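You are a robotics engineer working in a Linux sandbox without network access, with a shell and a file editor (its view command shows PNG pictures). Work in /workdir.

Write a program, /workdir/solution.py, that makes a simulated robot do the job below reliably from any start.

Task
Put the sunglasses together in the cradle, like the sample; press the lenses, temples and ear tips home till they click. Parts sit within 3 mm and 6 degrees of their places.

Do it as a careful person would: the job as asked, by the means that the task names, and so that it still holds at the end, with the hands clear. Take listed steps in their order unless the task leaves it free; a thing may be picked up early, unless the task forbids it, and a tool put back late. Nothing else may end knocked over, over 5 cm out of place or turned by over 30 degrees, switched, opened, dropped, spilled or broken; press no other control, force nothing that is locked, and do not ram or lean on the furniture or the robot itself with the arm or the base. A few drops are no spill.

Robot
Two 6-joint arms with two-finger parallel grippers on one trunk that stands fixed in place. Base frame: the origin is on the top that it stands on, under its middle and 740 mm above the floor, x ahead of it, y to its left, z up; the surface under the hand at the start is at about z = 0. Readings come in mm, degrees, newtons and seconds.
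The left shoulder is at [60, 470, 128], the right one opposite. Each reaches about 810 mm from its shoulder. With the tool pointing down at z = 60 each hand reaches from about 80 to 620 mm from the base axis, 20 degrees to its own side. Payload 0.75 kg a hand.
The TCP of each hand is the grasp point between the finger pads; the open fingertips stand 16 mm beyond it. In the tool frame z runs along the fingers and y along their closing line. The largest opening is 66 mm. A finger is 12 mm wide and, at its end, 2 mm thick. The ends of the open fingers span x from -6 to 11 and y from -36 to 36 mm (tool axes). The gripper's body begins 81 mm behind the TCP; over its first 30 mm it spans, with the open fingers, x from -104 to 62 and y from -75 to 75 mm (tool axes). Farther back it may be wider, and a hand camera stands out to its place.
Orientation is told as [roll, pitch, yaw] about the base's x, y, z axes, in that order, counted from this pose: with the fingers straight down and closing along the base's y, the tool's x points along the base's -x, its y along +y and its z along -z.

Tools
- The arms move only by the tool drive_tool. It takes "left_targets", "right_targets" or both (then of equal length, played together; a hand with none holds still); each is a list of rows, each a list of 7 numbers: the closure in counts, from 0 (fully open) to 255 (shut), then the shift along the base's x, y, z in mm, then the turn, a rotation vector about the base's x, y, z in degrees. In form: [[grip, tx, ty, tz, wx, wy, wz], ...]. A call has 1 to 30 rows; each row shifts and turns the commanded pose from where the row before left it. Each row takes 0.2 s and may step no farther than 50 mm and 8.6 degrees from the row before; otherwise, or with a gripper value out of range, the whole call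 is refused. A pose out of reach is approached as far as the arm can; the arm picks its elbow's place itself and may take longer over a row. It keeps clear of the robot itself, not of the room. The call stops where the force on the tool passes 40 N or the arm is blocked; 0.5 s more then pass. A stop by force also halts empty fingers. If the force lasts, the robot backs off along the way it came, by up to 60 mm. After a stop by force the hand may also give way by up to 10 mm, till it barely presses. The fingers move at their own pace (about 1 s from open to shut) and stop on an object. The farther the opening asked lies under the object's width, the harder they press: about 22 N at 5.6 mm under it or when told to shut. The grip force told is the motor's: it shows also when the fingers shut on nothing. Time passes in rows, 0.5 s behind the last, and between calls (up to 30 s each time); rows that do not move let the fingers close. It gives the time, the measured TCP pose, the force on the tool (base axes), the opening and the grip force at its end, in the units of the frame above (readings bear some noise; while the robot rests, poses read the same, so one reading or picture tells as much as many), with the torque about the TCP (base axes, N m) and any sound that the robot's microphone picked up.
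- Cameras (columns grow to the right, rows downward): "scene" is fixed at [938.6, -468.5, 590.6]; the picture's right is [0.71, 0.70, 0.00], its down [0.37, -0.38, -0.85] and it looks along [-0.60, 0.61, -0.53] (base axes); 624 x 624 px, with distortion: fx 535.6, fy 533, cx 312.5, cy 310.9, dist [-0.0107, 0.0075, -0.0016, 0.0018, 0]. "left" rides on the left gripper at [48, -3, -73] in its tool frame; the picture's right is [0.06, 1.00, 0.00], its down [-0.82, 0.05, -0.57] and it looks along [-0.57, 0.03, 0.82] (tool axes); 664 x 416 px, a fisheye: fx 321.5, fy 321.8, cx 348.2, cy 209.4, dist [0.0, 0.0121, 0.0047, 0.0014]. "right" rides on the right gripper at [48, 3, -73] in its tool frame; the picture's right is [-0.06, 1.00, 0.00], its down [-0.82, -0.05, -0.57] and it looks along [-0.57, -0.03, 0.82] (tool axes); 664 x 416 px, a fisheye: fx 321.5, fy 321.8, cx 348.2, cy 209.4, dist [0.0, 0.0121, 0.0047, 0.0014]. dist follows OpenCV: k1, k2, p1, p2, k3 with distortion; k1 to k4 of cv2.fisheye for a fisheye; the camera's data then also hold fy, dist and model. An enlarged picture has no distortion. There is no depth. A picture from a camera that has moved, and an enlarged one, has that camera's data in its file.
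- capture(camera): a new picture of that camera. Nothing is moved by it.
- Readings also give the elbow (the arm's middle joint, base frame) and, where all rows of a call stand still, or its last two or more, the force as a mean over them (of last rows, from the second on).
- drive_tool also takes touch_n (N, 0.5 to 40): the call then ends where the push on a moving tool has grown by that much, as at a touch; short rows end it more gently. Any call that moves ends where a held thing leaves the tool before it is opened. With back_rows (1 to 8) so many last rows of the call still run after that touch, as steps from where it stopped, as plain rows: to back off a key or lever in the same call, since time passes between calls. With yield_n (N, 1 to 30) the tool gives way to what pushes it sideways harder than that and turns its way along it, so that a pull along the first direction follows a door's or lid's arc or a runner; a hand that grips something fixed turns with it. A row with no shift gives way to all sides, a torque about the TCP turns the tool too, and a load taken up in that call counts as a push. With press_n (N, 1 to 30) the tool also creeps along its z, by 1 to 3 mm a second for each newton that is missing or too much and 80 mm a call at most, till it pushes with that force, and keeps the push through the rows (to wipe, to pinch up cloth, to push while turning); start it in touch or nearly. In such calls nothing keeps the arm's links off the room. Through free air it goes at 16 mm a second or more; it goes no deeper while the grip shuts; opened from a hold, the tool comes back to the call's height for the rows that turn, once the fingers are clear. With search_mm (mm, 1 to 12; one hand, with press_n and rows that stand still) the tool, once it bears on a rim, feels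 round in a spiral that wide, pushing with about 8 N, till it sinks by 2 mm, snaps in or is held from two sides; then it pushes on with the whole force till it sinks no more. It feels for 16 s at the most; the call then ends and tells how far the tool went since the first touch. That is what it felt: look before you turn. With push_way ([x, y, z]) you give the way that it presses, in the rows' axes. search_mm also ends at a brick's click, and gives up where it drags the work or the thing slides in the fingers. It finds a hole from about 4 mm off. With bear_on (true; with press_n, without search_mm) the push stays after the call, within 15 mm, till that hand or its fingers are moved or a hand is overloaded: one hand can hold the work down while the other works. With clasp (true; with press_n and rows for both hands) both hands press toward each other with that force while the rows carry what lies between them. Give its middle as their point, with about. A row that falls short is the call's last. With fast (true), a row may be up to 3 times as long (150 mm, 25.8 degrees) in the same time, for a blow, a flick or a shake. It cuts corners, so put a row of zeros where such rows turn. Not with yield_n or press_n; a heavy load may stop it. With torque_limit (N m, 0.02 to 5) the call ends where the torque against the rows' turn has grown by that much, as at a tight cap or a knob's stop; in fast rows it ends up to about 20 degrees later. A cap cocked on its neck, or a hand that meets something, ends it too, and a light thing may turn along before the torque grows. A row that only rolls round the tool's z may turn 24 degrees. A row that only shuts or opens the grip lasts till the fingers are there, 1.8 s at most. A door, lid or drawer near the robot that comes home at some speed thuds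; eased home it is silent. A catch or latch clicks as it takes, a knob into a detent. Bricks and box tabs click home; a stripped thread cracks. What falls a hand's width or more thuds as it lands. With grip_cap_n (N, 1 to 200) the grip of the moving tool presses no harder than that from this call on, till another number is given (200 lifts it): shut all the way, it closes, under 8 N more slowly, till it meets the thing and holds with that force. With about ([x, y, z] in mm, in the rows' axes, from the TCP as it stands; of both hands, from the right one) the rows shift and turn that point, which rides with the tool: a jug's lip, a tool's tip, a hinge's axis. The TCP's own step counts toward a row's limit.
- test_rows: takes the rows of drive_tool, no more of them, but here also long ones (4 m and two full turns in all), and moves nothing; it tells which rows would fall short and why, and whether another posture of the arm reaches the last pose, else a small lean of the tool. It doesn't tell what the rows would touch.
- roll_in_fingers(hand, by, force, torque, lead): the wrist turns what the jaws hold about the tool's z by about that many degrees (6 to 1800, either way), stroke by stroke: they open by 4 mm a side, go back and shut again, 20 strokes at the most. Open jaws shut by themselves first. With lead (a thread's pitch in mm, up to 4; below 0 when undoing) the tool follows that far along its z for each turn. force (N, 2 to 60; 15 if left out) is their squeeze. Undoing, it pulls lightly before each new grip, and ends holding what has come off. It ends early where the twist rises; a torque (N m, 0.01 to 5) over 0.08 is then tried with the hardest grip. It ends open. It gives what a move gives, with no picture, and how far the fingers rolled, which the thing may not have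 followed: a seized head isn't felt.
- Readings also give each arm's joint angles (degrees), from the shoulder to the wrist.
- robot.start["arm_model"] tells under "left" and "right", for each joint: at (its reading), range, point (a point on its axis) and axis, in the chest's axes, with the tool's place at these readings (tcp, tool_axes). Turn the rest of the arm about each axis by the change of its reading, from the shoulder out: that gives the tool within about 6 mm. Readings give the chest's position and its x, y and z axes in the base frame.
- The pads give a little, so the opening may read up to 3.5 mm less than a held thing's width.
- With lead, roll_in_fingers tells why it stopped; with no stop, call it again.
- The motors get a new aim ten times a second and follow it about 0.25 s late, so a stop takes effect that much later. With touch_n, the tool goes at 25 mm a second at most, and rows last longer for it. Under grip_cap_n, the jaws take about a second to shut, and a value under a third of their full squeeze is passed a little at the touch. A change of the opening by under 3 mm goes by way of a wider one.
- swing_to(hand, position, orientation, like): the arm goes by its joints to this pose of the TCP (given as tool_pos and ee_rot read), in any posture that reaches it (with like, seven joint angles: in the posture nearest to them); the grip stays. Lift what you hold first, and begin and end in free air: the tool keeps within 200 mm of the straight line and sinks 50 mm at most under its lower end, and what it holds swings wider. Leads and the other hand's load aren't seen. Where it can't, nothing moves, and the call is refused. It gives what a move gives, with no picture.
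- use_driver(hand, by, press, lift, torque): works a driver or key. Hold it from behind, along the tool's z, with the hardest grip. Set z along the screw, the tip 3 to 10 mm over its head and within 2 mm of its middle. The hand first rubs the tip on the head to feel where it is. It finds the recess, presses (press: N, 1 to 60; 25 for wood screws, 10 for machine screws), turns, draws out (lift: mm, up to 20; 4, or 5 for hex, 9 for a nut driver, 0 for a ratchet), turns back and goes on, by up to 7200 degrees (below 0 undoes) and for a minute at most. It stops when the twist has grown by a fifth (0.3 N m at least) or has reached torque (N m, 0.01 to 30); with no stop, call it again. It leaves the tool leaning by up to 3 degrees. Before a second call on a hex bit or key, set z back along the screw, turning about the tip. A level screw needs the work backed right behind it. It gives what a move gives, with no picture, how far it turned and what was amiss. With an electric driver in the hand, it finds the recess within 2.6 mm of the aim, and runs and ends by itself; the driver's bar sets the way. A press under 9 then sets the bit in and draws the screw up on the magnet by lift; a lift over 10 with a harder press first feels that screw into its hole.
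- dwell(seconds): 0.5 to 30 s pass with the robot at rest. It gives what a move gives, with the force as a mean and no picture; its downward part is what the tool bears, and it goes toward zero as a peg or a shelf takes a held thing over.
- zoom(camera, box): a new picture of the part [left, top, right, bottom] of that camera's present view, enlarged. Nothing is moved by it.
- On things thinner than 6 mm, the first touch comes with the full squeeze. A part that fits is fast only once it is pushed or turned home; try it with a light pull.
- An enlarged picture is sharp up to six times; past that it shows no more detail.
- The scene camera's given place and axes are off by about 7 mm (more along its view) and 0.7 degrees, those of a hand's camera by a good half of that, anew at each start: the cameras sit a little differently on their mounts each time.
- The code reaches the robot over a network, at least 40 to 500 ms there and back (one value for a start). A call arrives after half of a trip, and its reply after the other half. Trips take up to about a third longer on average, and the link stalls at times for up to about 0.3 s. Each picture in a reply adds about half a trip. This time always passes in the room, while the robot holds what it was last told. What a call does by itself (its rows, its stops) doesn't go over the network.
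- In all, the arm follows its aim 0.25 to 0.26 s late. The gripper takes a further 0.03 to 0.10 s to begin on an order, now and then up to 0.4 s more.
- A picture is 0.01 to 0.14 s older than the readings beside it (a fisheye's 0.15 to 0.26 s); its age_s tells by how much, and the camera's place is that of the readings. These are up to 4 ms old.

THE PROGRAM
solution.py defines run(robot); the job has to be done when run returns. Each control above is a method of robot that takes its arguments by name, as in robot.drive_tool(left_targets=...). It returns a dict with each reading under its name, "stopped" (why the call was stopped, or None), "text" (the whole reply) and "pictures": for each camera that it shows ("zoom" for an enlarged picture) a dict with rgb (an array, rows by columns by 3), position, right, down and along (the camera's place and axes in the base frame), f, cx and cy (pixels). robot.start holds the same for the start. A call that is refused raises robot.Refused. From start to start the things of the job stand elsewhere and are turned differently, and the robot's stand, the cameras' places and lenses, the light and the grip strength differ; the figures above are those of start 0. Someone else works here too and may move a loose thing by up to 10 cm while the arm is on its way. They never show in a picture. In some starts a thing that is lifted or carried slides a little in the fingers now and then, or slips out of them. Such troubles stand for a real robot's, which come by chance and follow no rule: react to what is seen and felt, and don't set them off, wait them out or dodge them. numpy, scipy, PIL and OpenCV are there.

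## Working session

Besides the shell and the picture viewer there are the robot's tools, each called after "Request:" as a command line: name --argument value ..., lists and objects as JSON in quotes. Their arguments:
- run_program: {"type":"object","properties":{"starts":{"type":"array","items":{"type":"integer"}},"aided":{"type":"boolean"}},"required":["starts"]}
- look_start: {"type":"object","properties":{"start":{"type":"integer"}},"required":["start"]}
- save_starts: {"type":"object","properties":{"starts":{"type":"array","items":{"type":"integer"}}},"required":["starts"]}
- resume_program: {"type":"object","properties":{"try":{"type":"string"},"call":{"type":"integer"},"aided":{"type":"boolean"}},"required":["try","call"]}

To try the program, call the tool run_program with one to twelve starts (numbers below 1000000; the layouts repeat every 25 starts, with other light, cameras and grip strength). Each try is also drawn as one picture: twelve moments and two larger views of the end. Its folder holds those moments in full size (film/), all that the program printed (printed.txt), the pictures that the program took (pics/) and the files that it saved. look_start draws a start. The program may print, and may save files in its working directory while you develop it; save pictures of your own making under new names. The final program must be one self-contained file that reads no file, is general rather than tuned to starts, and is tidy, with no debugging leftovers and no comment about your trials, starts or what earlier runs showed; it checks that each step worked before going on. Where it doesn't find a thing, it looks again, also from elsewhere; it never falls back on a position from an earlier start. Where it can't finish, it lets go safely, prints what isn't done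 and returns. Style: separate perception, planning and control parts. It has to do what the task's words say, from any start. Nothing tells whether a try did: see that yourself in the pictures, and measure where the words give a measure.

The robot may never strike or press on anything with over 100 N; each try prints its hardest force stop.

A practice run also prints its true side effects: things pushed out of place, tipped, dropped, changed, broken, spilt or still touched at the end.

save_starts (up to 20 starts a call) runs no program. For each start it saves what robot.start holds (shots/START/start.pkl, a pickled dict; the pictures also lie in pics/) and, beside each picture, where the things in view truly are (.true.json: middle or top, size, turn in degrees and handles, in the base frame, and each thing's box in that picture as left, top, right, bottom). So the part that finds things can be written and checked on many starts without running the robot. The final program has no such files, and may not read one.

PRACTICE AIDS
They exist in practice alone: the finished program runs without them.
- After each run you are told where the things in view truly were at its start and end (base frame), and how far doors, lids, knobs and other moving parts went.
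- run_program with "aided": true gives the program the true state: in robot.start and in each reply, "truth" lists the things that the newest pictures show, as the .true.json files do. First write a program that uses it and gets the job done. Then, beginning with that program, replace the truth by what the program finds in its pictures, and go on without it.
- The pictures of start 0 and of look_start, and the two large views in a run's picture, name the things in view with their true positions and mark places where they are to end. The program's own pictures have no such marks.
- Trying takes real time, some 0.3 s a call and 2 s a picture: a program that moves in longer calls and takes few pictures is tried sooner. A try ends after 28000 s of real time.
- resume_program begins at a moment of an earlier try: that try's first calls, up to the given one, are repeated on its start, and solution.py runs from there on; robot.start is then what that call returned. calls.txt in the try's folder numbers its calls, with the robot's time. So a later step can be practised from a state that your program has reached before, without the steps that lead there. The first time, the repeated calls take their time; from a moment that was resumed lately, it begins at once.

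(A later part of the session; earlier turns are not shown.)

```bash
cd /workdir && cat src/m_job.py
```

```text
# ======================================================================================
# Control: the job.
# ======================================================================================

class Changed(Trouble):
    """Things are no longer as the plan took them to be."""


class GiveUp(Exception):
    """The job cannot be finished."""


class Job:
    """Mounts the parts one by one, and tries again where a step has not worked."""

    TRIES = 45
    KINDS = ["frame", "lens", "temple", "ear tip"]
    SURVEY = [(280, 330), (400, 90), (270, 190), (160, 130), (150, 280), (0, 240)]
    SECOND_SURVEY = [(380, 400), (400, 200), (300, 40), (180, 30), (80, 180), (-40, 330), (-60, 160)]
    FEELING = [(0, 0), (0, 0), (0, 1.3), (0, -1.3), (0.9, 0), (-0.9, 0), (0, 2.6), (0, -2.6)]

    def __init__(self, robot):
        self.world = World(robot.start)
        self.eyes = Eyes(robot, self.world)
        self.arms = {side: Arm(robot, self.world, side) for side in SIDES}
        self.mounted, self.lost, self.failed = [], [], []
        self.clicks_before = 0

    def run(self):
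        try:
            self.prepare()
            for _ in range(self.TRIES):
                with contextlib.suppress(Changed):
                    if len(self.mounted) < len(PARTS):
                        self.step()
        except (Trouble, GiveUp) as trouble:
            print(f"Stopped: {trouble}.")
        for arm in self.arms.values():
            with contextlib.suppress(Trouble):
                self.empty_hand(arm)
                arm.park()
        if len(self.mounted) < len(PARTS):
            print("Not mounted:", ", ".join(name for name in PARTS if name not in self.mounted))
        elif not self.all_clicked():
            print("All parts are in their seats, but one was not heard to click home.")

    def step(self):
        """Make one transfer of the part that comes next."""
        for arm in self.arms.values():
            self.note_slip(arm)
        while self.lost:
            self.find_again(self.lost.pop())
        names = [name for name in PARTS if name not in self.mounted]
        kind = min((PARTS[name].kind for name in names), key=self.KINDS.index)
        held = [name for name in names if self.world.parents[name] in SIDES]
        name = (held or easiest_order(self.world, [name for name in names if PARTS[name].kind == kind]))[0]
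        if not held:
            self.visit(self.nearer_side(name), name)
        planner = Planner(self.world, name, self.failed)
        transfer = planner.next_transfer() if PARTS[name].kind == kind else planner.put_down()
        if held and transfer is None:
            self.let_go(self.arms[self.world.parents[name]])
        elif transfer is None:
            raise GiveUp(f"no arm can take the {name} to its seat")
        elif self.attempt(self.move, transfer) and transfer.goal is PARTS[name].seat:
            self.mounted.append(name)
            for other in 2 * [other for other in self.mounted[::-1] if PARTS[other].kind == kind]:
                if not self.all_clicked() and (again := Planner(self.world, other, self.failed).search([], [PARTS[other].seat])):
                    self.attempt(self.press_again, again)

    def attempt(self, action, transfer):
        """Do something by a transfer and tell whether it has worked. If it has not, get the hand clear."""
        print('TRANSFER', transfer.name, transfer.side, round(transfer.grip.width, 1), round(np.arcsin(-transfer.grip.tool[2, 0]) / DEG), round(transfer.cost, 2), transfer.goal.parent, action.__name__)  # DEV
        self.clicks_before = self.world.clicks - self.world.pops
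        try:
            action(self.use(transfer.side), transfer)
            return True
        except Trouble as trouble:
            print(f"{transfer.name}: {trouble}")
            if self.clicked():
                self.world.put(transfer.name, transfer.goal.parent, transfer.goal.pose, spread(0.3, 0.7))
            elif not isinstance(trouble, Changed) or self.lost == [transfer.name]:
                place = self.world.locate(transfer.goal) if self.world.load(transfer.side) else self.world.pose(transfer.name)
                self.failed.append(place @ transfer.grip.tool)
            self.draw_back(self.arms[transfer.side], transfer)
            return self.clicked()

    def clicked(self):
        """Whether something has clicked home in the present attempt."""
        return self.world.clicks - self.world.pops > self.clicks_before

    def all_clicked(self, *more):
        """Whether the mounted parts, and some more, have been heard to click. The frame has no click."""
        return self.world.clicks - self.world.pops >= len({*self.mounted, *more} - {"frame"})

    def use(self, side):
        """An arm, with the other one out of its way."""
        self.arms[OTHER_SIDE[side]].park()
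        return self.arms[side]

    def nearer_side(self, name):
        return SIDES[int(self.world.pose(name)[1, 3] < 0)]

    # Finding things.

    def prepare(self):
        """Find the things, and learn by them how the arms' readings err."""
        self.eyes.search("scene", ["sample"], 0.6)
        for arm in self.arms.values():
            arm.aim[1] -= 4 * DEG
            arm.anchor()
        for arm in self.arms.values():
            arm.park()
        for arm in self.arms.values():
            self.check_camera(arm)
        missing = [name for name in ("sample", "frame", "lens tray", "temple tray", "cradle") if name not in self.world.parents]
        missing = self.survey(missing, self.SURVEY, 0.7)
        if set(missing) - {"sample"}:
            missing = self.survey(missing, self.SECOND_SURVEY + self.SURVEY, 0.5)
        if set(missing) - {"sample"}:
            raise GiveUp("not found: " + ", ".join(missing))
        for side in SIDES:
            with contextlib.suppress(Changed):
                self.visit(side, "cradle")
            if not missing and side == self.nearer_side("sample") and self.face(side, self.world.pose("sample")[:2, 3], 340):
                self.eyes.search(side, ["sample"], 0.6)
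        self.arms[SIDES[-1]].park()
        for name in ("frame", "cradle"):
            self.eyes.look("scene", name)

    def check_camera(self, arm):
        """Look at the fingers, over another background if they do not show clearly."""
        seen = 0
        for x, y in self.SURVEY:
            for opening in (20, 50):
                arm.open_to(opening)
                seen += self.eyes.look_at_fingers(arm.side)
            if seen >= 2:
                break
            self.face(arm.side, (x, y * np.sign(arm.linkage.shoulder[1])), 340)
        arm.open_to(FULL_OPENING)

    def face(self, side, target, height):
        """Take a hand's camera over a point of the table. Tells whether it got there."""
        q = viewpoint(self.world, side, target, height)
        if q is not None:
            with contextlib.suppress(Trouble):
                self.use(side).travel(q)
                if not self.world.load(side):
                    self.arms[side].open_to(FULL_OPENING)
                return True
        return False

    def survey(self, names, targets, least_score):
        """Look over each arm's half of the table. Tells which things are still missing."""
        for (side, way), (x, y) in itertools.product(zip(SIDES, (1, -1)), targets):
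            if names and self.face(side, (x, y * way), 340):
                found = self.eyes.search(side, names, least_score)
                names = [name for name in names if name not in found]
        return names

    def seek(self, name, everywhere=False):
        """Look for a thing near its last place, and then everywhere if so told. Tells whether it was found."""
        last, side = self.world.pose(name)[:2, 3], self.nearer_side(name)
        sides = sorted((side, OTHER_SIDE[side]), key=lambda side: bool(self.world.load(side)))
        views = [(side, target) for side in sides for target in (last, *disc(*last, 90, 4))
                 if norm(target - self.world.linkages[side].shoulder[:2]) < 750]
        far = [np.array((x, y * way)) for x, y in self.SURVEY + self.SECOND_SURVEY for way in (1, -1) if everywhere]
        views += [(SIDES[int(target[1] < 0)], target) for target in sorted(far, key=lambda target: norm(target - last))]
        return any(self.face(side, target, 280) and self.eyes.search(side, [name], 0.55) for side, target in views)

    def find_again(self, name):
        """Look for a thing at its place, then for what it was on, and then for the thing by itself."""
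        root = self.world.root(name)

        def in_place():
            side = self.nearer_side(name)
            return self.face(side, self.world.pose(name)[:2, 3], 230) and self.eyes.track(side, name)

        if name == root or not (in_place() or self.seek(root) and in_place()):
            self.mounted = [other for other in self.mounted if other != name]
            if not self.seek(name, everywhere=True):
                raise GiveUp(f"the {name} is not found")

    def visit(self, side, name):
        """Look at a thing from above if this arm does not know its place well; of things in one tray, at the clearest first."""
        world = self.world
        if self.eyes.unsureness(side, name) > 4 and self.face(side, world.pose(name)[:2, 3], 230):
            for other in world.family("temple tray"):
                if world.parents[name] == "temple tray" and other != name and other.endswith("ear tip"):
                    self.eyes.look(side, other)
            self.see(side, name)

    def see(self, side, name, points=None, margin=10.0):
        if not self.eyes.track(side, name, points, margin):
            self.lost.append(name)
            raise Changed(f"the {name} is not seen where it was")

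    # Handling parts.

    def move(self, arm, transfer):
        """Take a part to a transfer's goal, and press it home if that is its seat."""
        world, name, seat = self.world, transfer.name, PARTS[transfer.name].seat
        if not world.load(arm.side):
            self.approach(arm, transfer)
            self.lift(arm, transfer)
        if not any(self.lower(arm, transfer, offset) for offset in self.FEELING):
            raise Trouble("it does not go into its place")
        if transfer.goal is not seat:
            self.release(arm, transfer, spread(1.5, 3))
        elif PARTS[name].kind in ("frame", "lens"):
            self.release(arm, transfer, spread((1.2, 1.2, 0.3), (0.5, 0.5, 2)))
        if transfer.goal is seat and name != "frame":
            self.press_home(arm, transfer)
            return
        arm.glide(backed(arm.tool, transfer.grip.retreat))
        self.see(arm.side, name)
        if transfer.goal is seat and norm(difference(world.belief.poses[name], seat.pose) / spread((3, 3, 1.5), (2, 1.2, 5))) > 1:
            raise Trouble("it does not lie flat between the pegs")

    def press_again(self, arm, transfer):
        self.approach(arm, transfer)
        self.press_home(arm, transfer)

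    def draw_back(self, arm, transfer):
        """Get a hand clear after a trouble, with the part if it still holds it."""
        world, grip = self.world, transfer.grip
        near = norm(difference(arm.tool, world.pose(transfer.name) @ grip.tool)[:3])
        with contextlib.suppress(Trouble):
            arm.relax()
        self.note_slip(arm)
        with contextlib.suppress(Trouble):
            if not world.load(arm.side):
                arm.open_to(max(world.openings[arm.side], grip.width + 10))
                arm.glide(backed(arm.tool, max(grip.retreat - near, 5)))
        with contextlib.suppress(Trouble):
            arm.glide(shifted(arm.tool, Z * 30), 5)

    def note_slip(self, arm):
        if self.world.load(arm.side) and self.world.openings[arm.side] < 2:
            self.lose(self.world.load(arm.side))

    def lose(self, name):
        """A part that has left the fingers is taken to be in the place below them, or else on the table."""
        world, spot = self.world, self.world.pose(name)[:3, 3]
        world.lay(name, shifted(resting_poses(name)[0], spot * (1, 1, 0)))
        for place in (PARTS[name].seat, PARTS[name].store):
            if place and norm((spot - world.locate(place)[:3, 3]) / (8, 8, 70)) < 1:
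                world.put(name, place.parent, place.pose, spread((1, 1, 3), 2))
        self.lost.append(name)

    def empty_hand(self, arm):
        world = self.world
        for _ in range(3):
            if transfer := world.load(arm.side) and Planner(world, world.load(arm.side), self.failed).put_down():
                self.attempt(self.move, transfer)
        if world.load(arm.side):
            self.let_go(arm)

    def let_go(self, arm):
        """Open a hand just above a free place of the table, for a part that cannot be set down in any planned way."""
        world, name = self.world, self.world.load(arm.side)
        places = itertools.islice(Planner(world, name).table_places(), 30)
        targets = sorted((place.pose[:2, 3] for place in places), key=lambda target: norm(target - arm.linkage.shoulder[:2]))
        if not any(self.face(arm.side, target, 200) for target in targets):
            arm.park()
        for _ in range(5):
            arm.glide(shifted(arm.tool, -Z * max(Room(world, arm.side).gap(arm.joints) - 4, 0)))
        arm.open_to(FULL_OPENING)
        self.lose(name)
        arm.glide(shifted(arm.tool, Z * 60))

    def widest(self, arm, transfer, q):
        """How far there is room to open round a part."""
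        room = Room(self.world, arm.side, transfer.name, other_arm=False)
        gaps = {opening: min(room.gaps(q, opening)[0], 3) for opening in transfer.grip.width + np.array([17, 13, 9, 6])}
        return next(opening for opening, gap in gaps.items() if gap > max(gaps.values()) - 0.7)

    def approach(self, arm, transfer):
        """Bring the open fingers round a part."""
        name, side, grip = transfer.name, arm.side, transfer.grip

        def grasp():
            return self.world.pose(name) @ grip.tool

        self.visit(side, name)
        arm.open_to(self.widest(arm, transfer, arm.posture(grasp())))
        arm.travel(arm.posture(backed(grasp(), grip.retreat)))
        self.see(side, name, margin=20)
        arm.glide(backed(grasp(), grip.retreat - 12))
        arm.glide(backed(grasp(), 14))
        self.see(side, name)
        arm.settle(carry(backed(grasp(), 5), FINGERTIP), FINGERTIP, (1.5, 1.5, 2.5))
        arm.settle(carry(grasp(), FINGERTIP), FINGERTIP, (1.8, 1.8, 0.9))

    def lift(self, arm, transfer):
        world, name, side = self.world, transfer.name, arm.side
        spot, opening = carry(world.pose(name) @ transfer.grip.tool, FINGERTIP), world.openings[side]
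        arm.open_to(0)
        print('   crept', (carry(arm.tool, FINGERTIP) - spot).round(1))  # DEV
        # The arm creeps while the fingers shut, and a lens has little height to spare.
        if PARTS[name].kind == "lens" and abs(carry(arm.tool, FINGERTIP)[2] - spot[2]) > 1.2:
            arm.open_to(opening)
            arm.settle(spot, FINGERTIP, (2.5, 2.5, 0.7))
            arm.open_to(0)
        print('   width', world.openings[side])  # DEV
        if not -4 < world.openings[side] - transfer.grip.width < 2.5:
            raise Trouble("the fingers missed it")
        world.attach(name, side)
        give = spread((0.3, 1, 0.2), (2, 0.7, 2)) if PARTS[name].kind == "temple" else spread((0.7, 1.5, 0.4), (2, 2, 4))
        world.belief.loosen(name, give, transfer.grip.tool @ pose(None, FINGERTIP))
        arm.glide(shifted(arm.tool, Z * (transfer.origin.depth + 25)), 5)
        before = world.snapshot()
        if self.eyes.look(side, name).support < 0.68:
            world.restore(before)
            self.see_load(arm, transfer)

    def above(self, transfer, height):
        """The tool's pose with its load at a height over the goal."""
        return shifted(self.world.locate(transfer.goal), Z * height) @ inverse(self.world.belief.poses[transfer.name])

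    def see_load(self, arm, transfer):
        if self.world.openings[arm.side] < 2:
            raise Changed("it has slipped out of the fingers")
        near = [name for name in ("frame", "left temple", "right temple") if self.world.parents[name] in ("cradle", "frame")
                and norm(difference(self.world.pose(name), arm.tool)[:2]) < 100]
        if not self.eyes.look_at_load(arm.side, near):
            arm.glide(shifted(arm.tool, Z * 40))
            if not self.eyes.look_at_load(arm.side, near):
                self.let_go(arm)
                raise Changed("it is not seen how it lies in the fingers")
        if norm(difference(inverse(self.world.belief.poses[transfer.name]), transfer.grip.tool) / spread(5, 7)) > 1:
            raise Changed("it has slid in the fingers")

    def see_goal(self, arm, transfer):
        if transfer.goal.parent == "cradle":
            self.see(arm.side, "cradle", margin=5)
        elif transfer.goal.parent in PARTS:
            self.see(arm.side, transfer.goal.parent, self.world.locate(transfer.goal)[None, :3, 3], 45)
        elif transfer.goal.parent == "temple tray":
            self.eyes.look(arm.side, "temple tray")

    def lower(self, arm, transfer, offset):
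        """Bring a held part over its place and lower it into it. Where it lands on the rim, lift it again."""
        world, goal = self.world, transfer.goal
        arm.travel(arm.posture(self.above(transfer, goal.depth + 35)))
        self.see_load(arm, transfer)
        self.see_goal(arm, transfer)
        arm.glide(self.above(transfer, goal.depth + 9))
        self.see_goal(arm, transfer)
        engaged, play = max(goal.depth - 3, 2.5), 4.0
        if goal.parent == "frame" and PARTS[transfer.name].kind == "lens":
            # A lens goes into its rim only till the fingertips rest on that.
            tips = carry(inverse(world.belief.poses[transfer.name]), FINGERTIP + np.outer((-1, 1), X) * FINGERTIP_HALF_WIDTH)
            engaged, play = max(engaged, goal.depth + 0.8 - tips[:, 2].min()), 1.1
        nose, spot = world.belief.poses[transfer.name][:3, 3], carry(world.locate(goal), (*offset, 0))
        for _ in range(3):
            arm.settle(spot + Z * (goal.depth + 2.5), nose, (0.6, 0.6, 1.6))
            for deeper in (0, 1.5, 3, 5):
                arm.nudge(spot + Z * (min(engaged, goal.depth - 1) - 1.5 - deeper) - carry(arm.tool, nose), nose, may_touch=True)
                miss = carry(arm.tool, nose) - spot
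                print('   lower', offset, miss.round(2))  # DEV
                strayed = norm(miss[:2]) > 1 and deeper == 0 and miss[2] > goal.depth - 2
                if miss[2] < engaged or strayed or self.clicked():
                    break
            if miss[2] < engaged and norm(miss[:2]) < play or self.clicked():
                return True
            for rise in (3, 4, 6):
                if carry(arm.tool, nose)[2] < spot[2] + goal.depth + 1:
                    arm.nudge(Z * (spot[2] + goal.depth + rise - carry(arm.tool, nose)[2]), nose, may_touch=True)
            if not strayed:
                break
        self.unsettle()
        arm.glide(self.above(transfer, goal.depth + 35))
        return False

    def unsettle(self):
        """The cradle and the frame in it may have been pushed a little."""
        self.world.belief.loosen("cradle", spread((0.3, 0.3, 0), (0, 0, 0.15)))
        if self.world.parents["frame"] == "cradle":
            self.world.belief.loosen("frame", spread((0.6, 0.6, 0.05), (0.1, 0.05, 0.5)))

    def release(self, arm, transfer, doubt):
        arm.open_to(self.widest(arm, transfer, arm.joints), relaxing=True)
        self.world.put(transfer.name, transfer.goal.parent, transfer.goal.pose, doubt)
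        self.unsettle()

    # Pressing parts home.

    def press_home(self, arm, transfer):
        lens = PARTS[transfer.name].kind == "lens"
        (self.press_lens if lens else self.press_gripped)(arm, transfer)
        with contextlib.suppress(Trouble):
            arm.glide(backed(arm.tool, transfer.grip.retreat))
            self.see(arm.side, "frame" if lens else transfer.name)

    def press(self, arm, name, spot, point):
        """Push harder and harder till all has clicked. Tells whether the part has clicked, or at least gone all the way."""
        for force in (2, 4, 7, 10, 14):
            arm.push(spot, point, force)
            miss = carry(arm.tool, point) - spot
            print('   press', force, miss.round(2))  # DEV
            astray = miss[2] < -2.5 or norm(miss[:2]) > 5
            if astray and not self.clicked():
                raise Trouble("the push misses its seat")
            if astray or self.all_clicked(name) and (miss[2] < 1.3 or force > 4):
                break
        return self.clicked() or miss[2] < 0.7

    def press_gripped(self, arm, transfer):
        """Press a part in the fingers and let go while pressing. If it pops out then, grip and press it anew."""
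        world, name, spot = self.world, transfer.name, self.world.locate(transfer.goal)[:3, 3]
        for _ in range(3):
            nose = carry(inverse(arm.tool), world.pose(name)[:3, 3])
            arm.open_to(0)
            twist = difference(world.locate(transfer.goal), world.pose(name))[5]
            if abs(twist) > 5 * DEG:
                arm.glide(flat_pose(*spot, twist) @ shifted(arm.tool, -spot))
            # An ear tip that has not clicked stays on its pin: lifting it could draw the temple out.
            if not self.press(arm, name, spot, nose) and PARTS[name].kind == "temple" and world.load(arm.side):
                raise Trouble("it does not click")
            pops = world.pops
            self.release(arm, transfer, spread(0.3 if self.all_clicked(name) else (0.3, 0.3, 3), 0.7))
            if world.pops == pops:
                return
            with contextlib.suppress(Trouble):
                arm.settle(spot, nose, (0.8, 0.8, 3))

    def press_lens(self, arm, transfer):
        """Press a lens that lies in its rim with the tips of the shut fingers."""
        spot = carry(self.world.pose(transfer.name), Z * LENS_THICKNESS)
        corner = FINGERTIP - X * FINGERTIP_HALF_WIDTH * np.tanh(20 * arm.tool[2, 0])
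        arm.glide(shifted(arm.tool, Z * 16))
        arm.open_to(0)
        arm.settle(spot + Z * 5, corner, (2, 2, 2))
        clicked = self.press(arm, transfer.name, spot, corner)
        arm.relax()
        arm.glide(shifted(arm.tool, Z * 12))
        arm.open_to(FULL_OPENING - 10)
        if not clicked:
            raise Trouble("it does not click")


def run(robot):
    Job(robot).run()
```

```bash
cd /workdir && cat src/a_geometry.py src/a_shape.py src/b_robot.py
```

```text
import contextlib
import functools
import itertools
import re
from dataclasses import dataclass, replace

import cv2
import numpy as np
from scipy.spatial import ConvexHull
from scipy.spatial.transform import Rotation

# ======================================================================================
# Geometry. Lengths are in mm, angles in radians, poses are 4 x 4 matrices.
# ======================================================================================

DEG = np.pi / 180
X, Y, Z = np.eye(3)


def turn(vector):
    """Rotation matrix of a rotation vector."""
    return cv2.Rodrigues(np.asarray(vector, float))[0]


def turn_vector(matrix):
    """Rotation vector of a rotation matrix."""
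    skew = np.array([matrix[2, 1] - matrix[1, 2], matrix[0, 2] - matrix[2, 0], matrix[1, 0] - matrix[0, 1]]) / 2
    sine, cosine = norm(skew), (matrix[0, 0] + matrix[1, 1] + matrix[2, 2] - 1) / 2
    if cosine < -0.9:
        return Rotation.from_matrix(matrix[:3, :3]).as_rotvec()
    return skew if sine < 1e-9 else skew * np.arctan2(sine, cosine) / sine


def pose(rotation=None, position=None):
    result = np.eye(4)
    if rotation is not None:
        result[:3, :3] = rotation
    if position is not None:
        result[:3, 3] = position
    return result


def flat_pose(x, y, z, yaw):
    return pose(turn(Z * yaw), (x, y, z))


def inverse(frame):
    return pose(frame[:3, :3].T, -frame[:3, :3].T @ frame[:3, 3])


def carry(frame, points):
    """Points given in a frame, in that frame's parent."""
    return np.asarray(points, float) @ frame[:3, :3].T + frame[:3, 3]


def shifted(frame, shift):
    return pose(frame[:3, :3], frame[:3, 3] + shift)


def backed(frame, distance):
    """The frame drawn back along its own z."""
    return shifted(frame, -distance * frame[:3, 2])


def nudged(frame, twist):
    """The frame shifted and turned along its own axes."""
    return frame @ pose(turn(twist[3:]), twist[:3])


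def difference(goal, frame):
    """Shift and turn, in the parent's axes, that take a frame to a goal."""
    return np.r_[goal[:3, 3] - frame[:3, 3], turn_vector(goal[:3, :3] @ frame[:3, :3].T)]


def adjoint(frame):
    """Takes a small shift and turn along a frame's own axes to its parent's."""
    result = np.zeros((6, 6))
    result[:3, :3] = result[3:, 3:] = frame[:3, :3]
    x, y, z = frame[:3, 3]
    result[:3, 3:] = np.array([[0, -z, y], [z, 0, -x], [-y, x, 0]]) @ frame[:3, :3]
    return result


def spread(shift, degrees):
    """Standard deviations of a pose."""
    return np.r_[np.broadcast_to(shift, 3), np.broadcast_to(degrees, 3) * DEG]


def norm(vector):
    return float(np.sqrt(np.dot(vector, vector)))


def unit(vectors):
    return vectors / np.maximum(np.linalg.norm(vectors, axis=-1, keepdims=True), 1e-12)


def facing(direction):
    """Some axes whose z runs along a direction."""
    along = unit(direction)
    across = unit(np.cross(along, np.eye(3)[np.abs(along).argmin()]))
    return np.c_[across, np.cross(along, across), along]


def wrapped(angle):
    return (angle + np.pi) % (2 * np.pi) - np.pi


def yaw_of(frame):
    return np.arctan2(frame[1, 0], frame[0, 0])


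def tilt_of(frame):
    return np.arccos(np.clip(frame[2, 2], -1, 1))


PLAIN, RED, GREEN, GOLD, BLACK, STEEL, STROKE, HOLLOW = range(8)


class Shape:
    """A body made of convex solids, each given as its corners and its colour."""

    def __init__(self, solids):
        self.solids = list(solids)
        self.points = np.vstack([corners for corners, _ in solids])
        self.colours = np.array([colour for _, colour in solids])
        self.centres = np.array([(corners.min(0) + corners.max(0)) / 2 for corners, _ in solids])
        self.radii = np.array([norm(np.ptp(corners, axis=0)) / 2 for corners, _ in solids])
        planes, ends, sides, areas, owners, first = [], [], [], [], [], 0
        for number, (corners, _) in enumerate(solids):
            hull = ConvexHull(corners)
            faces = np.c_[np.repeat(np.arange(hull.nsimplex), 3), hull.neighbors.ravel()]
            normals = hull.equations[faces, :3]
            sharp = (faces[:, 0] < faces[:, 1]) & (normals.prod(1).sum(1) < 0.99999)
            ends.append(first + hull.simplices[:, [1, 2, 2, 0, 0, 1]].reshape(-1, 2)[sharp])
            sides.append(normals[sharp])
            areas.append(np.linalg.norm(np.cross(*np.diff(corners[hull.simplices.T], axis=0)), axis=1)[faces[sharp]])
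            owners += [number] * sharp.sum()
            planes.append(np.unique(hull.equations.round(5), axis=0))
            first += len(corners)
        self.planes = np.array([np.resize(rows, (max(map(len, planes)), 4)) for rows in planes], np.float32)
        self.edge_ends, self.edge_sides, self.edge_owners = np.vstack(ends), np.vstack(sides), np.array(owners)
        self.side_areas = np.vstack(areas)

    def coloured(self):
        """The corners of those solids that pictures are searched for."""
        return np.vstack([corners for corners, colour in self.solids if colour != PLAIN])

    def cloud(self):
        """Points along the edges, some 3 mm apart."""
        ends = self.points[self.edge_ends]
        points = np.vstack([np.linspace(first, last, int(norm(last - first) / 3) + 2) for first, last in ends])
        points = points[np.argsort(-points[:, 2])]
        return points[np.unique(np.round(points / 2.5), axis=0, return_index=True)[1]]

    def distances(self, points):
        """How far at least each point is from the body."""
        return (self.planes[..., :3] @ points.T.astype(np.float32) + self.planes[..., 3:]).max(1).min(0)

    def hits(self, eye, rays):
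        """The rays that meet a solid, that solid, and how far from the eye."""
        offsets = self.centres - eye
        ray, solid = np.nonzero((offsets ** 2).sum(1) - (rays @ offsets.T) ** 2 < self.radii ** 2)
        closing = 1e-9 - (self.planes[solid, :, :3] @ rays[ray, :, None].astype(np.float32))[..., 0]
        crossing = (self.planes @ np.r_[eye, 1].astype(np.float32))[solid] / closing
        enter = np.where(closing > 0, crossing, 0).max(1)
        hit = enter < np.where(closing < 0, crossing, np.inf).min(1)
        return ray[hit], solid[hit], enter[hit]


def box(x, y, z):
    return np.array([(a, b, c) for a in x for b in y for c in z], float)


def stack(*layers):
    """Corners of the solid through flat outlines, each given with its height."""
    return np.vstack([np.c_[outline, np.full(len(outline), height)] for outline, height in layers])


def disc(x, y, radius, corners=16):
    angles = np.arange(corners) * 2 * np.pi / corners
    return np.c_[x + radius * np.cos(angles), y + radius * np.sin(angles)]


def rounded(centres, radius, corners=7):
    """Outline at a distance round a convex polygon."""
    sides = np.roll(centres, -1, 0) - centres
    last = np.arctan2(-sides[:, 0], sides[:, 1])
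    first = np.roll(last, 1)
    angles = first[:, None] + ((last - first) % (2 * np.pi))[:, None] * np.linspace(0, 1, corners)
    return (np.array(centres)[:, None] + radius * np.stack([np.cos(angles), np.sin(angles)], -1)).reshape(-1, 2)


def oblong(x, y, half_x, half_y, radius=0.0):
    corners = np.array([(1, 1), (-1, 1), (-1, -1), (1, -1)]) * (half_x - radius, half_y - radius) + (x, y)
    return rounded(corners, radius, 4) if radius else corners


def ring(inner, outer, bottom, top, colour):
    pieces = [np.vstack([inner[[i - 1, i]], outer[[i - 1, i]]]) for i in range(len(inner))]
    return [(stack((piece, bottom), (piece, top)), colour) for piece in pieces]


def mirrored(solids):
    return [(corners * (-1, 1, 1), colour) for corners, colour in solids]


def paired(solids):
    return solids + mirrored(solids)


def moved(frame, solids):
    return [(carry(frame, corners), colour) for corners, colour in solids]


# ======================================================================================
# Models: the robot.
# ======================================================================================

SIDES = ("left", "right")
OTHER_SIDE = {"left": "right", "right": "left"}
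UPPER_ARM = np.array([59.55, 0.0, 300.0])
FOREARM, HAND_LENGTH = 300.0, 199.7
TOOL_DOWN = np.diag([-1.0, 1.0, -1.0])
FULL_OPENING = 66.0
CAMERA_SLANT = 26.0  # degrees between the fingers and the camera's line of sight to their tips
FINGERTIP, FINGERTIP_HALF_WIDTH = np.array([3.5, 0.0, 16.15]), 5.0
HAND_BODY = Shape([(corners, PLAIN) for corners in (
    box((-26, 26), (-75, 75), (-112, -81)), box((-32, 32), (-38, 38), (-215, -112)),
    box((-104, -26), (-26, 26), (-138, -81)), box((26, 64), (-15, 15), (-100, -66)))])
FOREARM_BODY = Shape([(box((-FOREARM, 20), (-35, 35), (-25, 25)), PLAIN)])
MAST_BALLS = np.array([(-0.3 * max(z - 70, 0), 0, z, np.interp(z, (55, 110), (55, 26))) for z in range(15, 640, 20)])


@functools.cache
def fingers(opening):
    tip = [(-1.5, -0.13, 16.0), (8.4, -0.02, 16.37), (-1.5, 1.7, 15.8), (8.4, 1.7, 16.17)]
    root = [(-21.8, 5.6, -40), (22, 5.6, -40), (-12, 28.9, -40), (18.56, 28.9, -40)]
    wedge, foot = np.array(tip + root), np.vstack([root, box((-26, 26), (5, 33), (-50, -81))])
    return Shape([((corners + Y * opening / 2) * (1, way, 1), colour)
                  for corners, colour in ((wedge, BLACK), (foot, PLAIN)) for way in (1, -1)])


JAWS = Shape([(fingers(FULL_OPENING).points[:16], PLAIN)])


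class Linkage:
    """Kinematics of one arm as its readings tell them. Its six joints turn about z, y, y, x, y and x."""

    AXES = np.array([Z, Y, Y, X, Y, X])
    STRAIGHT_AHEAD = np.array([0, 0, np.pi / 2, 0, 0, 0])
    LINKS = [pose(), pose(None, UPPER_ARM), pose(None, X * FOREARM), pose(), pose(),
             pose(turn(Y * np.pi / 2), X * HAND_LENGTH)]

    def __init__(self, start, side):
        model, used = start["arm_model"][side], [0, 1, 3, 4, 5, 6]
        self.side = side
        self.shoulder = np.array(model["point"][1]) + Z * round(start["chest position"][2])
        self.signs = np.where(self.AXES[:, 1] == 1, 1, np.sign(model["axis"][0][2]))
        self.limits = np.sort(np.array(model["range"])[used] * self.signs[:, None], 1) * DEG

    def steps(self, q):
        """From each joint to the next, and from the last to the tool."""
        return [pose(turn(axis * angle)) @ link for axis, angle, link in zip(self.AXES, q - self.STRAIGHT_AHEAD, self.LINKS)]

    def frames(self, q):
        """The poses of the six joints and of the tool."""
        return np.array(list(itertools.accumulate(self.steps(q), np.matmul, initial=pose(None, self.shoulder))))

    def tool(self, q):
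        return self.frames(q)[6]

    def jacobian(self, q, point=(0, 0, 0)):
        """Shift of a point given in the tool's frame, and the tool's turn, for each joint's radian."""
        frames = self.frames(q)
        spin = np.einsum("jab,jb->ja", frames[:6, :3, :3], self.AXES)
        return np.vstack([np.cross(spin, carry(frames[6], point) - frames[:6, :3, 3]).T, spin.T])

    def solve(self, tool, near=None):
        """Joint angles for a tool pose, elbow up; None if it is too far."""
        reach = tool[:3, 3] - tool[:3, 2] * HAND_LENGTH - self.shoulder
        span, upper = norm(reach), norm(UPPER_ARM)
        if not 50 < span < upper + FOREARM:
            return None
        lean = np.arctan2(np.hypot(reach[0], reach[1]), reach[2])
        waist = np.arctan2(reach[1], reach[0])
        lift = lean - np.arccos((span ** 2 + upper ** 2 - FOREARM ** 2) / (2 * span * upper))
        lift -= np.arctan2(UPPER_ARM[0], UPPER_ARM[2])
        slope = lean + np.arccos((span ** 2 + FOREARM ** 2 - upper ** 2) / (2 * span * FOREARM))
        wrist = (turn(Z * waist) @ turn(Y * (slope - np.pi / 2))).T @ tool[:3, :3] @ self.LINKS[5][:3, :3].T
        q = np.array([waist, lift, slope - lift, np.arctan2(wrist[1, 0], -wrist[2, 0]),
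                      np.arccos(np.clip(wrist[0, 0], -1, 1)), np.arctan2(wrist[0, 1], wrist[0, 2])])
        return q if near is None else near + wrapped(q - near)

    def read(self, reply):
        """Joint angles of a reply; the tool's pose gives them more finely than their own readings."""
        rotation = Rotation.from_euler("xyz", reply[self.side + "_ee_rot"], degrees=True).as_matrix()
        tool = pose(rotation @ TOOL_DOWN, reply[self.side + "_tool_pos"])
        q = np.delete(reply[self.side + "_joint angles"], 2) * DEG * self.signs
        weights = np.r_[np.full(3, 1 / 0.06), np.full(9, 1 / (0.04 * DEG))]
        system = np.vstack([self.jacobian(q), np.eye(6)]) * weights[:, None]
        return q + np.linalg.lstsq(system, np.r_[difference(tool, self.tool(q)), np.zeros(6)] * weights)[0]
```

```bash
cd /workdir && cat src/c_things.py src/e_belief.py src/f_world.py
```

```text
# ======================================================================================
# Models: the things of the job. In each, x runs to the glasses' right, y to the brow and z up.
# ======================================================================================

RIM_CORNERS = np.array([(49.67, 10.41), (19.74, 9.42), (28.93, -8.40), (45.10, -6.85)])
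LENS_MIDDLE, LENS_THICKNESS = np.array([35.0, 1.0, 2.1]), 4.8
SOCKET, SOCKET_DEPTH = np.array([68.43, 11.26, 12.9]), 7.3
PIN_FOOT, PIN_LENGTH = np.array([-3.0, 0.0, 84.95]), 17.2
CRADLE_HEIGHT, SAMPLE_HEIGHT = 14.0, 30.0


def patch(outline, height, colour):
    return stack((outline, height - 0.02), (outline, height)), colour


def cradle_solids():
    def peg(x, y):
        return stack((disc(x, y, 2.95), 0), (disc(x, y, 2.95), 3.9), (disc(x, y, 1.23), 6.9)), BLACK

    printed = rounded(np.array([(49.7, 10.56), (19.73, 9.58), (28.96, -8.5), (45.13, -6.97)]), 11.73)
    halves = paired([peg(33.99, 27.69), peg(36.99, -25.39), peg(78.77, 11.3), patch(printed, 0.3, STROKE)])
    return halves + [peg(0, -7.19), (box((-95, 95), (-42, 42), (-CRADLE_HEIGHT, -0.3)), PLAIN)]


def frame_solids():
    outer, wall, ledge = (rounded(RIM_CORNERS, radius) for radius in (13.76, 10.7, 8.16))
    block = oblong(*SOCKET[:2], 6.38, 8.36, 1.8)
    nose_pad = carry(flat_pose(9.8, 0.74, 0, 0.47), box((-0.8, 0.8), (-5, 5), (4, 10.3)))
    half = ring(wall, outer, 0.2, 5, RED) + ring(ledge, wall, 0.2, LENS_MIDDLE[2], RED)
    half += [(stack((block, 0.2), (block, SOCKET[2] - 0.02)), RED), (nose_pad, RED),
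             patch(oblong(*SOCKET[:2], 2.46, 4.48), SOCKET[2], HOLLOW)]
    return paired(half) + [(box((-7.5, 7.5), (7, 13.5), (0.5, 5)), RED)]


def lens_solids():
    edge = rounded(RIM_CORNERS - LENS_MIDDLE[:2], 9.85)
    return [patch(edge, LENS_THICKNESS, GREEN), (stack((edge, 0), (edge, LENS_THICKNESS - 0.02)), PLAIN)]


def temple_solids():
    knee, x = (oblong(0, 0, 2.49, 5.77), 41.4), PIN_FOOT[0]
    return [(stack((oblong(0, 0, 1, 3), 0.3), (oblong(0, 0, 2, 4), 1.6), (oblong(0, 0, 2, 4), SOCKET_DEPTH)), PLAIN),
            (stack((oblong(0, 0, 2.87, 6.8), SOCKET_DEPTH), knee), RED),
            (stack(knee, (oblong(x, 0, 2.36, 3.2), PIN_FOOT[2])), RED),
            (box((3.56, 3.58), (-4.06, 4.06), (11.16, 31.15)), GOLD),
            (stack((disc(0, 0, 1.85), 0), (disc(0, 0, 1.85), 15.1), (disc(0, 0, 0.92), PIN_LENGTH)) + PIN_FOOT, STEEL)]


def ear_tip_solids():
    path = np.array([(0, 0), (0, 26.8), (-0.32, 33.7), (-7.05, 46.2), (-17.03, 55.25)])
    runs = unit(np.diff(path, axis=0))
    headings = np.arctan2(*(np.vstack([runs[0], runs]) + np.vstack([runs, runs[-1]])).T)
    rings = [carry(pose(turn(-X * heading), (0, *spot)), stack((disc(0, 0, radius), 0)))
             for spot, heading, radius in zip(path, headings, (5.01, 5.01, 4.81, 4.46, 4.01))]
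    return [(np.vstack(pair), BLACK) for pair in zip(rings, rings[1:])]


def tray_solids():
    return ring(oblong(0, 0, 96, 101), oblong(0, 0, 100, 105), 0, 13, PLAIN) + [(box((-96, 96), (-101, 101), (0, 3.5)), PLAIN)]


@dataclass
class Grip:
    """A way to hold a shape: the tool's pose in it, its width there, and how much that way is disliked."""
    shape: Shape
    tool: np.ndarray
    width: float
    cost: float = 0.0

    def retreat(self):
        """How far back along the fingers the hand is clear of the part."""
        points = carry(inverse(self.tool), self.shape.cloud)
        return next(way for way in range(45, 300, 5) if JAWS.distances(points + Z * way).min() > 22)

    def clean(self):
        """Whether the hand meets the part at the fingertips alone."""
        points, width = carry(inverse(self.tool), self.shape.cloud), round(self.width)
        passing = np.vstack([points + Z * way for way in range(15, self.retreat, 10)])
        return (HAND_BODY.distances(points).min() > 8 and fingers(width + 2).distances(points).min() > -0.3
                and fingers(min(width + 15, 66)).distances(passing).min() > 3.5)


def pinches(shape, spot, headings, leans, width, cost=0.0, short=0.0):
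    """Grips with the fingertips' lowest corner at a spot, or short of it. The tool leans about its closing line;
    leans gives the step, the most that is still easy, and the most at all, in degrees."""
    grips, (step, easy, most), tall = [], leans, shape.points[:, 2].max() > 30
    for heading, flip, lean in itertools.product(headings, (0, 180), np.arange(-most, most + 1, step)):
        rotation = turn(Z * (heading + flip) * DEG) @ turn(Y * lean * DEG) @ TOOL_DOWN
        position = spot + Z * FINGERTIP_HALF_WIDTH * abs(rotation[2, 0]) - rotation @ (FINGERTIP + Z * short)
        # Seen end on, a tall part shows little of itself and hides its seat.
        end_on = tall * max(1 - abs(lean - CAMERA_SLANT) / 21, 0)
        grips.append(Grip(shape, pose(rotation, position), width, cost + (lean / easy) ** 2 + max(lean, 0) / 100 + 4 * end_on))
    return grips


@dataclass
class Place:
    """A pose in a parent. A part goes down into it and first meets it depth above."""
    parent: str | None
    pose: np.ndarray
    depth: float


@dataclass
class Part:
    """A part goes from its store, a place in a tray, to its seat. It has some play in both."""
    kind: str
    shape: Shape
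    grips: list
    play: np.ndarray
    seat: Place
    store: Place | None = None

    @property
    def tall(self):
        return self.kind in ("temple", "ear tip")


def frame_part():
    shape, grips = Shape(frame_solids()), []
    for way in (-1, 1):
        grips += pinches(shape, (69.5 * way, SOCKET[1], 4), [0], (7.5, 45, 45), 16.7)
        grips += pinches(shape, (SOCKET[0] * way, SOCKET[1], 8), [90], (6, 36, 36), 12.8, 1.2)
    return Part("frame", shape, grips, spread(1, 2), Place("cradle", pose(), 6.9))


def sided_parts(side, way):
    lens, temple, tip = (Shape(solids if way > 0 else mirrored(solids))
                         for solids in (lens_solids(), temple_solids(), ear_tip_solids()))

    def place(parent, spot, depth):
        return Place(parent, pose(None, np.multiply(spot, (way, 1, 1))), depth)

    grips = pinches(lens, (1.0 * way, 0.1, 2.0), [3.6 * way], (4, 24, 24), 37.2)
    for first, last in (RIM_CORNERS[[(0, 2), (1, 3)], :] - LENS_MIDDLE[:2]) * (way, 1):
        heading = np.arctan2(first[0] - last[0], last[1] - first[1]) / DEG
        grips += pinches(lens, np.r_[(first + last) / 2, 2.0], [heading], (4, 24, 24), norm(last - first) + 19.7, 1.2)
    yield Part("lens", lens, grips, spread((2, 2, 1), 3), place("frame", LENS_MIDDLE, 2.9), place("lens tray", (-44, -44.3, 16), 0))

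    grips = []
    for height, cost in ((18, 0), (32, 0.5), (48, 1.2)):
        grips += pinches(temple, Z * height, [90], (5, 60, 60), 5.5, cost)
        grips += pinches(temple, Z * height, [0], (5, 60, 90), 14 - height / 15, cost + 0.5, short=1.0)
    yield Part("temple", temple, grips, spread((0.4, 0.4, 1), 4), place("frame", SOCKET - Z * SOCKET_DEPTH, SOCKET_DEPTH),
               place("temple tray", (40, 44.6, 11), 7))

    grips = []
    for height, cost in ((10, 0), (21, 0.7)):
        grips += pinches(tip, Z * height, range(15, 180, 15), (9, 65, 54), 10, cost)
        grips += pinches(tip, Z * height, [0], (5, 65, 90), 10, cost, short=-2.0)
    yield Part("ear tip", tip, grips, spread((0.3, 0.3, 2), (1, 1, 15)), place(side + " temple", PIN_FOOT, PIN_LENGTH),
               place("temple tray", (40, -40.6, 12), 16))


def assembled(name):
    """A part's pose in the finished glasses."""
    return assembled(PARTS[name].seat.parent) @ PARTS[name].seat.pose if name in PARTS else pose()


def sample_solids():
    solids = [solid for name, part in PARTS.items() for solid in moved(assembled(name), part.shape.solids)]
    stand = box((-90, 90), (-45, 45), (-SAMPLE_HEIGHT, -0.3))
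    return [(corners, PLAIN if colour == GREEN else colour) for corners, colour in solids] + [(stand, PLAIN)]


PARTS = {"frame": frame_part()} | {f"{side} {part.kind}": part for side, way in zip(SIDES, (-1, 1))
                                   for part in sided_parts(side, way)}
SHAPES = {name: part.shape for name, part in PARTS.items()} | {
    "cradle": Shape(cradle_solids()),
    "sample": Shape(sample_solids()),
    "lens tray": Shape(tray_solids() + paired([(box((30, 38), (13, 73), (3.5, 16)), PLAIN),
                                               (stack((disc(44, -44, 12), 3.5), (disc(44, -44, 12), 15.5)), PLAIN)])),
    "temple tray": Shape(tray_solids() + [(box((-70, 70), (30, 60), (3.5, 18)), PLAIN)]
                         + paired([(stack((disc(40, -40.6, 8), 3.5), (disc(40, -40.6, 8), 11.7)), PLAIN),
                                   (stack((disc(40, -40.6, 1.8), 11.7), (disc(40, -40.6, 1.8), 28)), PLAIN),
                                   patch(oblong(40, 44.6, 2.46, 4.48), 18.3, HOLLOW)]))}
# The gap between a lens and its rim shows no clear edge, so it is taken as a piece of the frame.
LENS_GAP = [(stack(*((rounded(RIM_CORNERS, 10.9), height) for height in (0.2, 5))), RED)]
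LENS_GAPS = {"left lens": Shape(mirrored(LENS_GAP)), "right lens": Shape(LENS_GAP)}
REDDISH, DARK, CLEAR = range(3)


def list_marks():
    """For each thing, groups of points that look reddish, dark or clear from afar."""
    def rims(radius):
        points = stack((rounded(RIM_CORNERS, radius, 2), 5))
        return np.vstack([points, points * (-1, 1, 1)])

    def around(points, radius):
        return (points[:, None] + stack((disc(0, 0, radius, 4), 0))).reshape(-1, 3)

    pegs = SHAPES["cradle"].centres[SHAPES["cradle"].colours == BLACK]
    stem, hook = np.outer(np.linspace(12, 80, 5), Z), np.vstack([5 * Z, SHAPES["left ear tip"].centres])
    stems, hooks = (np.vstack([carry(assembled(f"{side} {kind}"), points) for side in SIDES])
                    for kind, points in (("temple", stem[1:]), ("ear tip", hook)))
    marks = {"cradle": [(DARK, pegs), (CLEAR, around(pegs, 8))], "frame": [(REDDISH, rims(11)), (CLEAR, rims(0))],
             "sample": [(REDDISH, rims(12)), (DARK, rims(2)), (REDDISH, stems), (DARK, hooks)]}
    for side, way in zip(SIDES, (-1, 1)):
        inner, outer = ((rims(radius)[:8] - LENS_MIDDLE * (1, 1, 0)) * (way, 1, 1) for radius in (7, 15))
        marks[side + " lens"] = [(DARK, np.vstack([inner, inner * (0.3, 0.3, 1)])), (CLEAR, outer)]
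        marks[side + " temple"] = [(REDDISH, stem), (CLEAR, around(stem[::2], 14))]
        marks[side + " ear tip"] = [(DARK, hook), (CLEAR, around(hook[::2], 12))]
    return marks


def resting_poses(name):
    """The ways in which a thing may lie by itself at the origin."""
    if name in PARTS and PARTS[name].tall:
        height = SHAPES[name].points[:, 0].max() if PARTS[name].kind == "ear tip" else 3.8
        return [pose(turn(Y * way * np.pi / 2), (-35 * way, 0, height)) for way in (1, -1)]
    return [pose(None, Z * {"cradle": CRADLE_HEIGHT, "sample": SAMPLE_HEIGHT}.get(name, 0))]


MARKS = list_marks()


# ======================================================================================
# Perception: a Kalman filter over the things' poses and the errors of the robot's readings.
# ======================================================================================

class Estimate:
    """A pose, and how each of the unknowns moves it along its own axes."""

    def __init__(self, frame, slopes):
        self.pose, self.slopes = frame, slopes

    def __matmul__(self, other):
        if isinstance(other, Estimate):
            return Estimate(self.pose @ other.pose, adjoint(inverse(other.pose)) @ self.slopes + other.slopes)
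        return Estimate(self.pose @ other, adjoint(inverse(other)) @ self.slopes)

    def inverse(self):
        return Estimate(inverse(self.pose), -adjoint(self.pose) @ self.slopes)


class Belief:
    """Named poses with one covariance for them all."""

    def __init__(self):
        self.poses, self.slots, self.covariance = {}, {}, np.zeros((0, 0))

    def __getitem__(self, name):
        return Estimate(self.poses[name], np.eye(6, len(self.covariance), self.slots[name].start))

    def assume(self, name, frame, deviations):
        """Set a pose afresh, forgetting what was known of it."""
        if name not in self.slots:
            self.slots[name] = slice(len(self.covariance), len(self.covariance) + 6)
            self.covariance = np.pad(self.covariance, (0, 6))
        self.poses[name] = frame
        self.covariance[self.slots[name]] = self.covariance[:, self.slots[name]] = 0
        self.loosen(name, deviations)

    def derive(self, name, estimate):
        """Set a pose to one that follows from the others."""
        self.poses[name] = estimate.pose
        self.covariance[self.slots[name]] = estimate.slopes @ self.covariance
        self.covariance[:, self.slots[name]] = self.covariance @ estimate.slopes.T

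    def loosen(self, name, deviations, about=np.eye(4)):
        """Add doubt to a pose, along the axes of a frame given in it."""
        root = adjoint(about) * deviations
        self.covariance[self.slots[name], self.slots[name]] += root @ root.T

    def doubt(self, estimate):
        return estimate.slopes @ self.covariance @ estimate.slopes.T

    def learn(self, estimate, twist, information):
        """Take in a fit that began at this estimate and moved it by a twist."""
        cross, doubt = self.covariance @ estimate.slopes.T, self.doubt(estimate)
        change = cross @ np.linalg.solve(doubt, twist)
        self.covariance -= cross @ information @ np.linalg.solve(np.eye(6) + doubt @ information, cross.T)
        self.covariance = (self.covariance + self.covariance.T) / 2
        self.poses = {name: nudged(frame, change[self.slots[name]]) for name, frame in self.poses.items()}

    def copy(self):
        other = Belief()
        other.poses, other.slots, other.covariance = dict(self.poses), dict(self.slots), self.covariance.copy()
        return other


class World:
    """Where the hands, the cameras and the things truly are. Each thing is placed in its parent:
    another thing, a hand, or the table (None)."""

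    JOINT_DOUBTS = [spread((6, 4, 1), (0.3, 0.3, 1)), spread(0.1, (0.1, 0.3, 0)), spread(0.1, (0.1, 0.6, 0.1)),
                    spread(0.1, (3, 0.1, 0.1)), spread(0.1, (0, 2, 0.1)), spread(0.1, (2.5, 0, 0.1))]

    def __init__(self, start):
        self.linkages = {side: Linkage(start, side) for side in SIDES}
        self.belief, self.parents, self.joints, self.openings = Belief(), {}, {}, {}
        self.clicks = self.pops = 0
        self.note(start)
        for side in SIDES:
            for joint, deviations in enumerate(self.JOINT_DOUBTS):
                self.belief.assume((side, joint), pose(), deviations)
            mount = inverse(self.linkages[side].tool(self.joints[side])) @ Picture(start["pictures"][side]).told_pose
            self.belief.assume((side, "camera"), mount, spread(4.5, 0.4))
        self.belief.assume(("scene", "camera"), Picture(start["pictures"]["scene"]).told_pose, spread((7, 7, 20), 0.7))

    def note(self, reply):
        for sounds in re.findall(r"^heard:.*", reply.get("text", ""), re.MULTILINE):
            self.clicks += sounds.count("snap") + sounds.count("click")
            self.pops += sounds.count("pop")
        for side in SIDES:
            self.joints[side] = self.linkages[side].read(reply)
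            self.openings[side] = round(reply[side + "_gripper_width"], 1)

    def tool(self, side, q=None):
        """The true pose of a tool at these joint readings."""
        linkage = self.linkages[side]
        frame = pose(None, linkage.shoulder)
        for joint, step in enumerate(linkage.steps(self.joints[side] if q is None else q)):
            frame = frame @ self.belief.poses[side, joint] @ step
        return frame

    def solve(self, side, tool, near=None):
        """The joint readings at which a tool truly has this pose; None if it is too far."""
        linkage = self.linkages[side]
        offsets = np.array([turn_vector(self.belief.poses[side, joint]) @ axis for joint, axis in enumerate(linkage.AXES)])
        q = linkage.solve(tool, near)
        for _ in range(3):
            if q is None:
                return None
            q = linkage.solve(tool @ inverse(self.tool(side, q - offsets)) @ linkage.tool(q), q)
        return None if q is None else q - offsets

    def estimate(self, name):
        """The pose of a thing or a hand in the base frame."""
        if name in self.parents:
            return self.estimate(self.parents[name]) @ self.belief[name]
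        result = Estimate(pose(), np.zeros((6, len(self.belief.covariance))))
        if name is not None:
            result = result @ pose(None, self.linkages[name].shoulder)
            for joint, step in enumerate(self.linkages[name].steps(self.joints[name])):
                result = result @ self.belief[name, joint] @ step
        return result

    def pose(self, name):
        if name in self.parents:
            return self.pose(self.parents[name]) @ self.belief.poses[name]
        return pose() if name is None else self.tool(name)

    def locate(self, place):
        return self.pose(place.parent) @ place.pose

    def camera(self, name):
        return self.estimate(name if name in SIDES else None) @ self.belief[name, "camera"]

    def put(self, name, parent, frame, deviations):
        self.parents[name] = parent
        self.belief.assume(name, frame, deviations)

    def lay(self, name, frame):
        """Put a thing somewhere on the table. A part may lie on something; a tray comes with its parts."""
        for member, part in PARTS.items():
            if member not in self.parents and part.store and part.store.parent == name:
                self.put(member, name, part.store.pose, spread((0.5, 0.5, 0.1), (0.3, 0.3, 1)))
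        self.put(name, None, frame, spread(0, 0))
        doubt = spread((60, 60, 6), (7, 7, 20)) if name in PARTS else spread((60, 60, 0.1), (0.05, 0.05, 20))
        self.belief.loosen(name, doubt, pose(frame[:3, :3].T, SHAPES[name].centres.mean(0)))

    def family(self, name):
        """A thing and all that is on it."""
        return [name] + [member for child, parent in self.parents.items() if parent == name for member in self.family(child)]

    def root(self, name):
        """The thing at the bottom of what a thing is on."""
        return self.root(self.parents[name]) if self.parents[name] in self.parents else name

    def snapshot(self):
        return self.belief.copy(), dict(self.parents)

    def restore(self, snapshot):
        self.belief, self.parents = snapshot[0].copy(), dict(snapshot[1])

    def attach(self, name, parent):
        """From now on a thing moves with this parent."""
        self.belief.derive(name, self.estimate(parent).inverse() @ self.estimate(name))
        self.parents[name] = parent

    def load(self, side):
        return next((name for name, parent in self.parents.items() if parent == side), None)

    def bodies(self):
        """All that may stand in a camera's view, as shapes with their poses."""
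        result = {name: (SHAPES[name], self.pose(name)) for name in self.parents}
        result |= {(name, "gap"): (gap, self.pose("frame")) for name, gap in LENS_GAPS.items() if self.parents.get(name) == "frame"}
        for side in SIDES:
            tool, frames = self.tool(side), self.linkages[side].frames(self.joints[side])
            result[side] = fingers(self.openings[side]), tool
            result[side, "hand"] = HAND_BODY, tool
            result[side, "forearm"] = FOREARM_BODY, frames[3]
        return result
```

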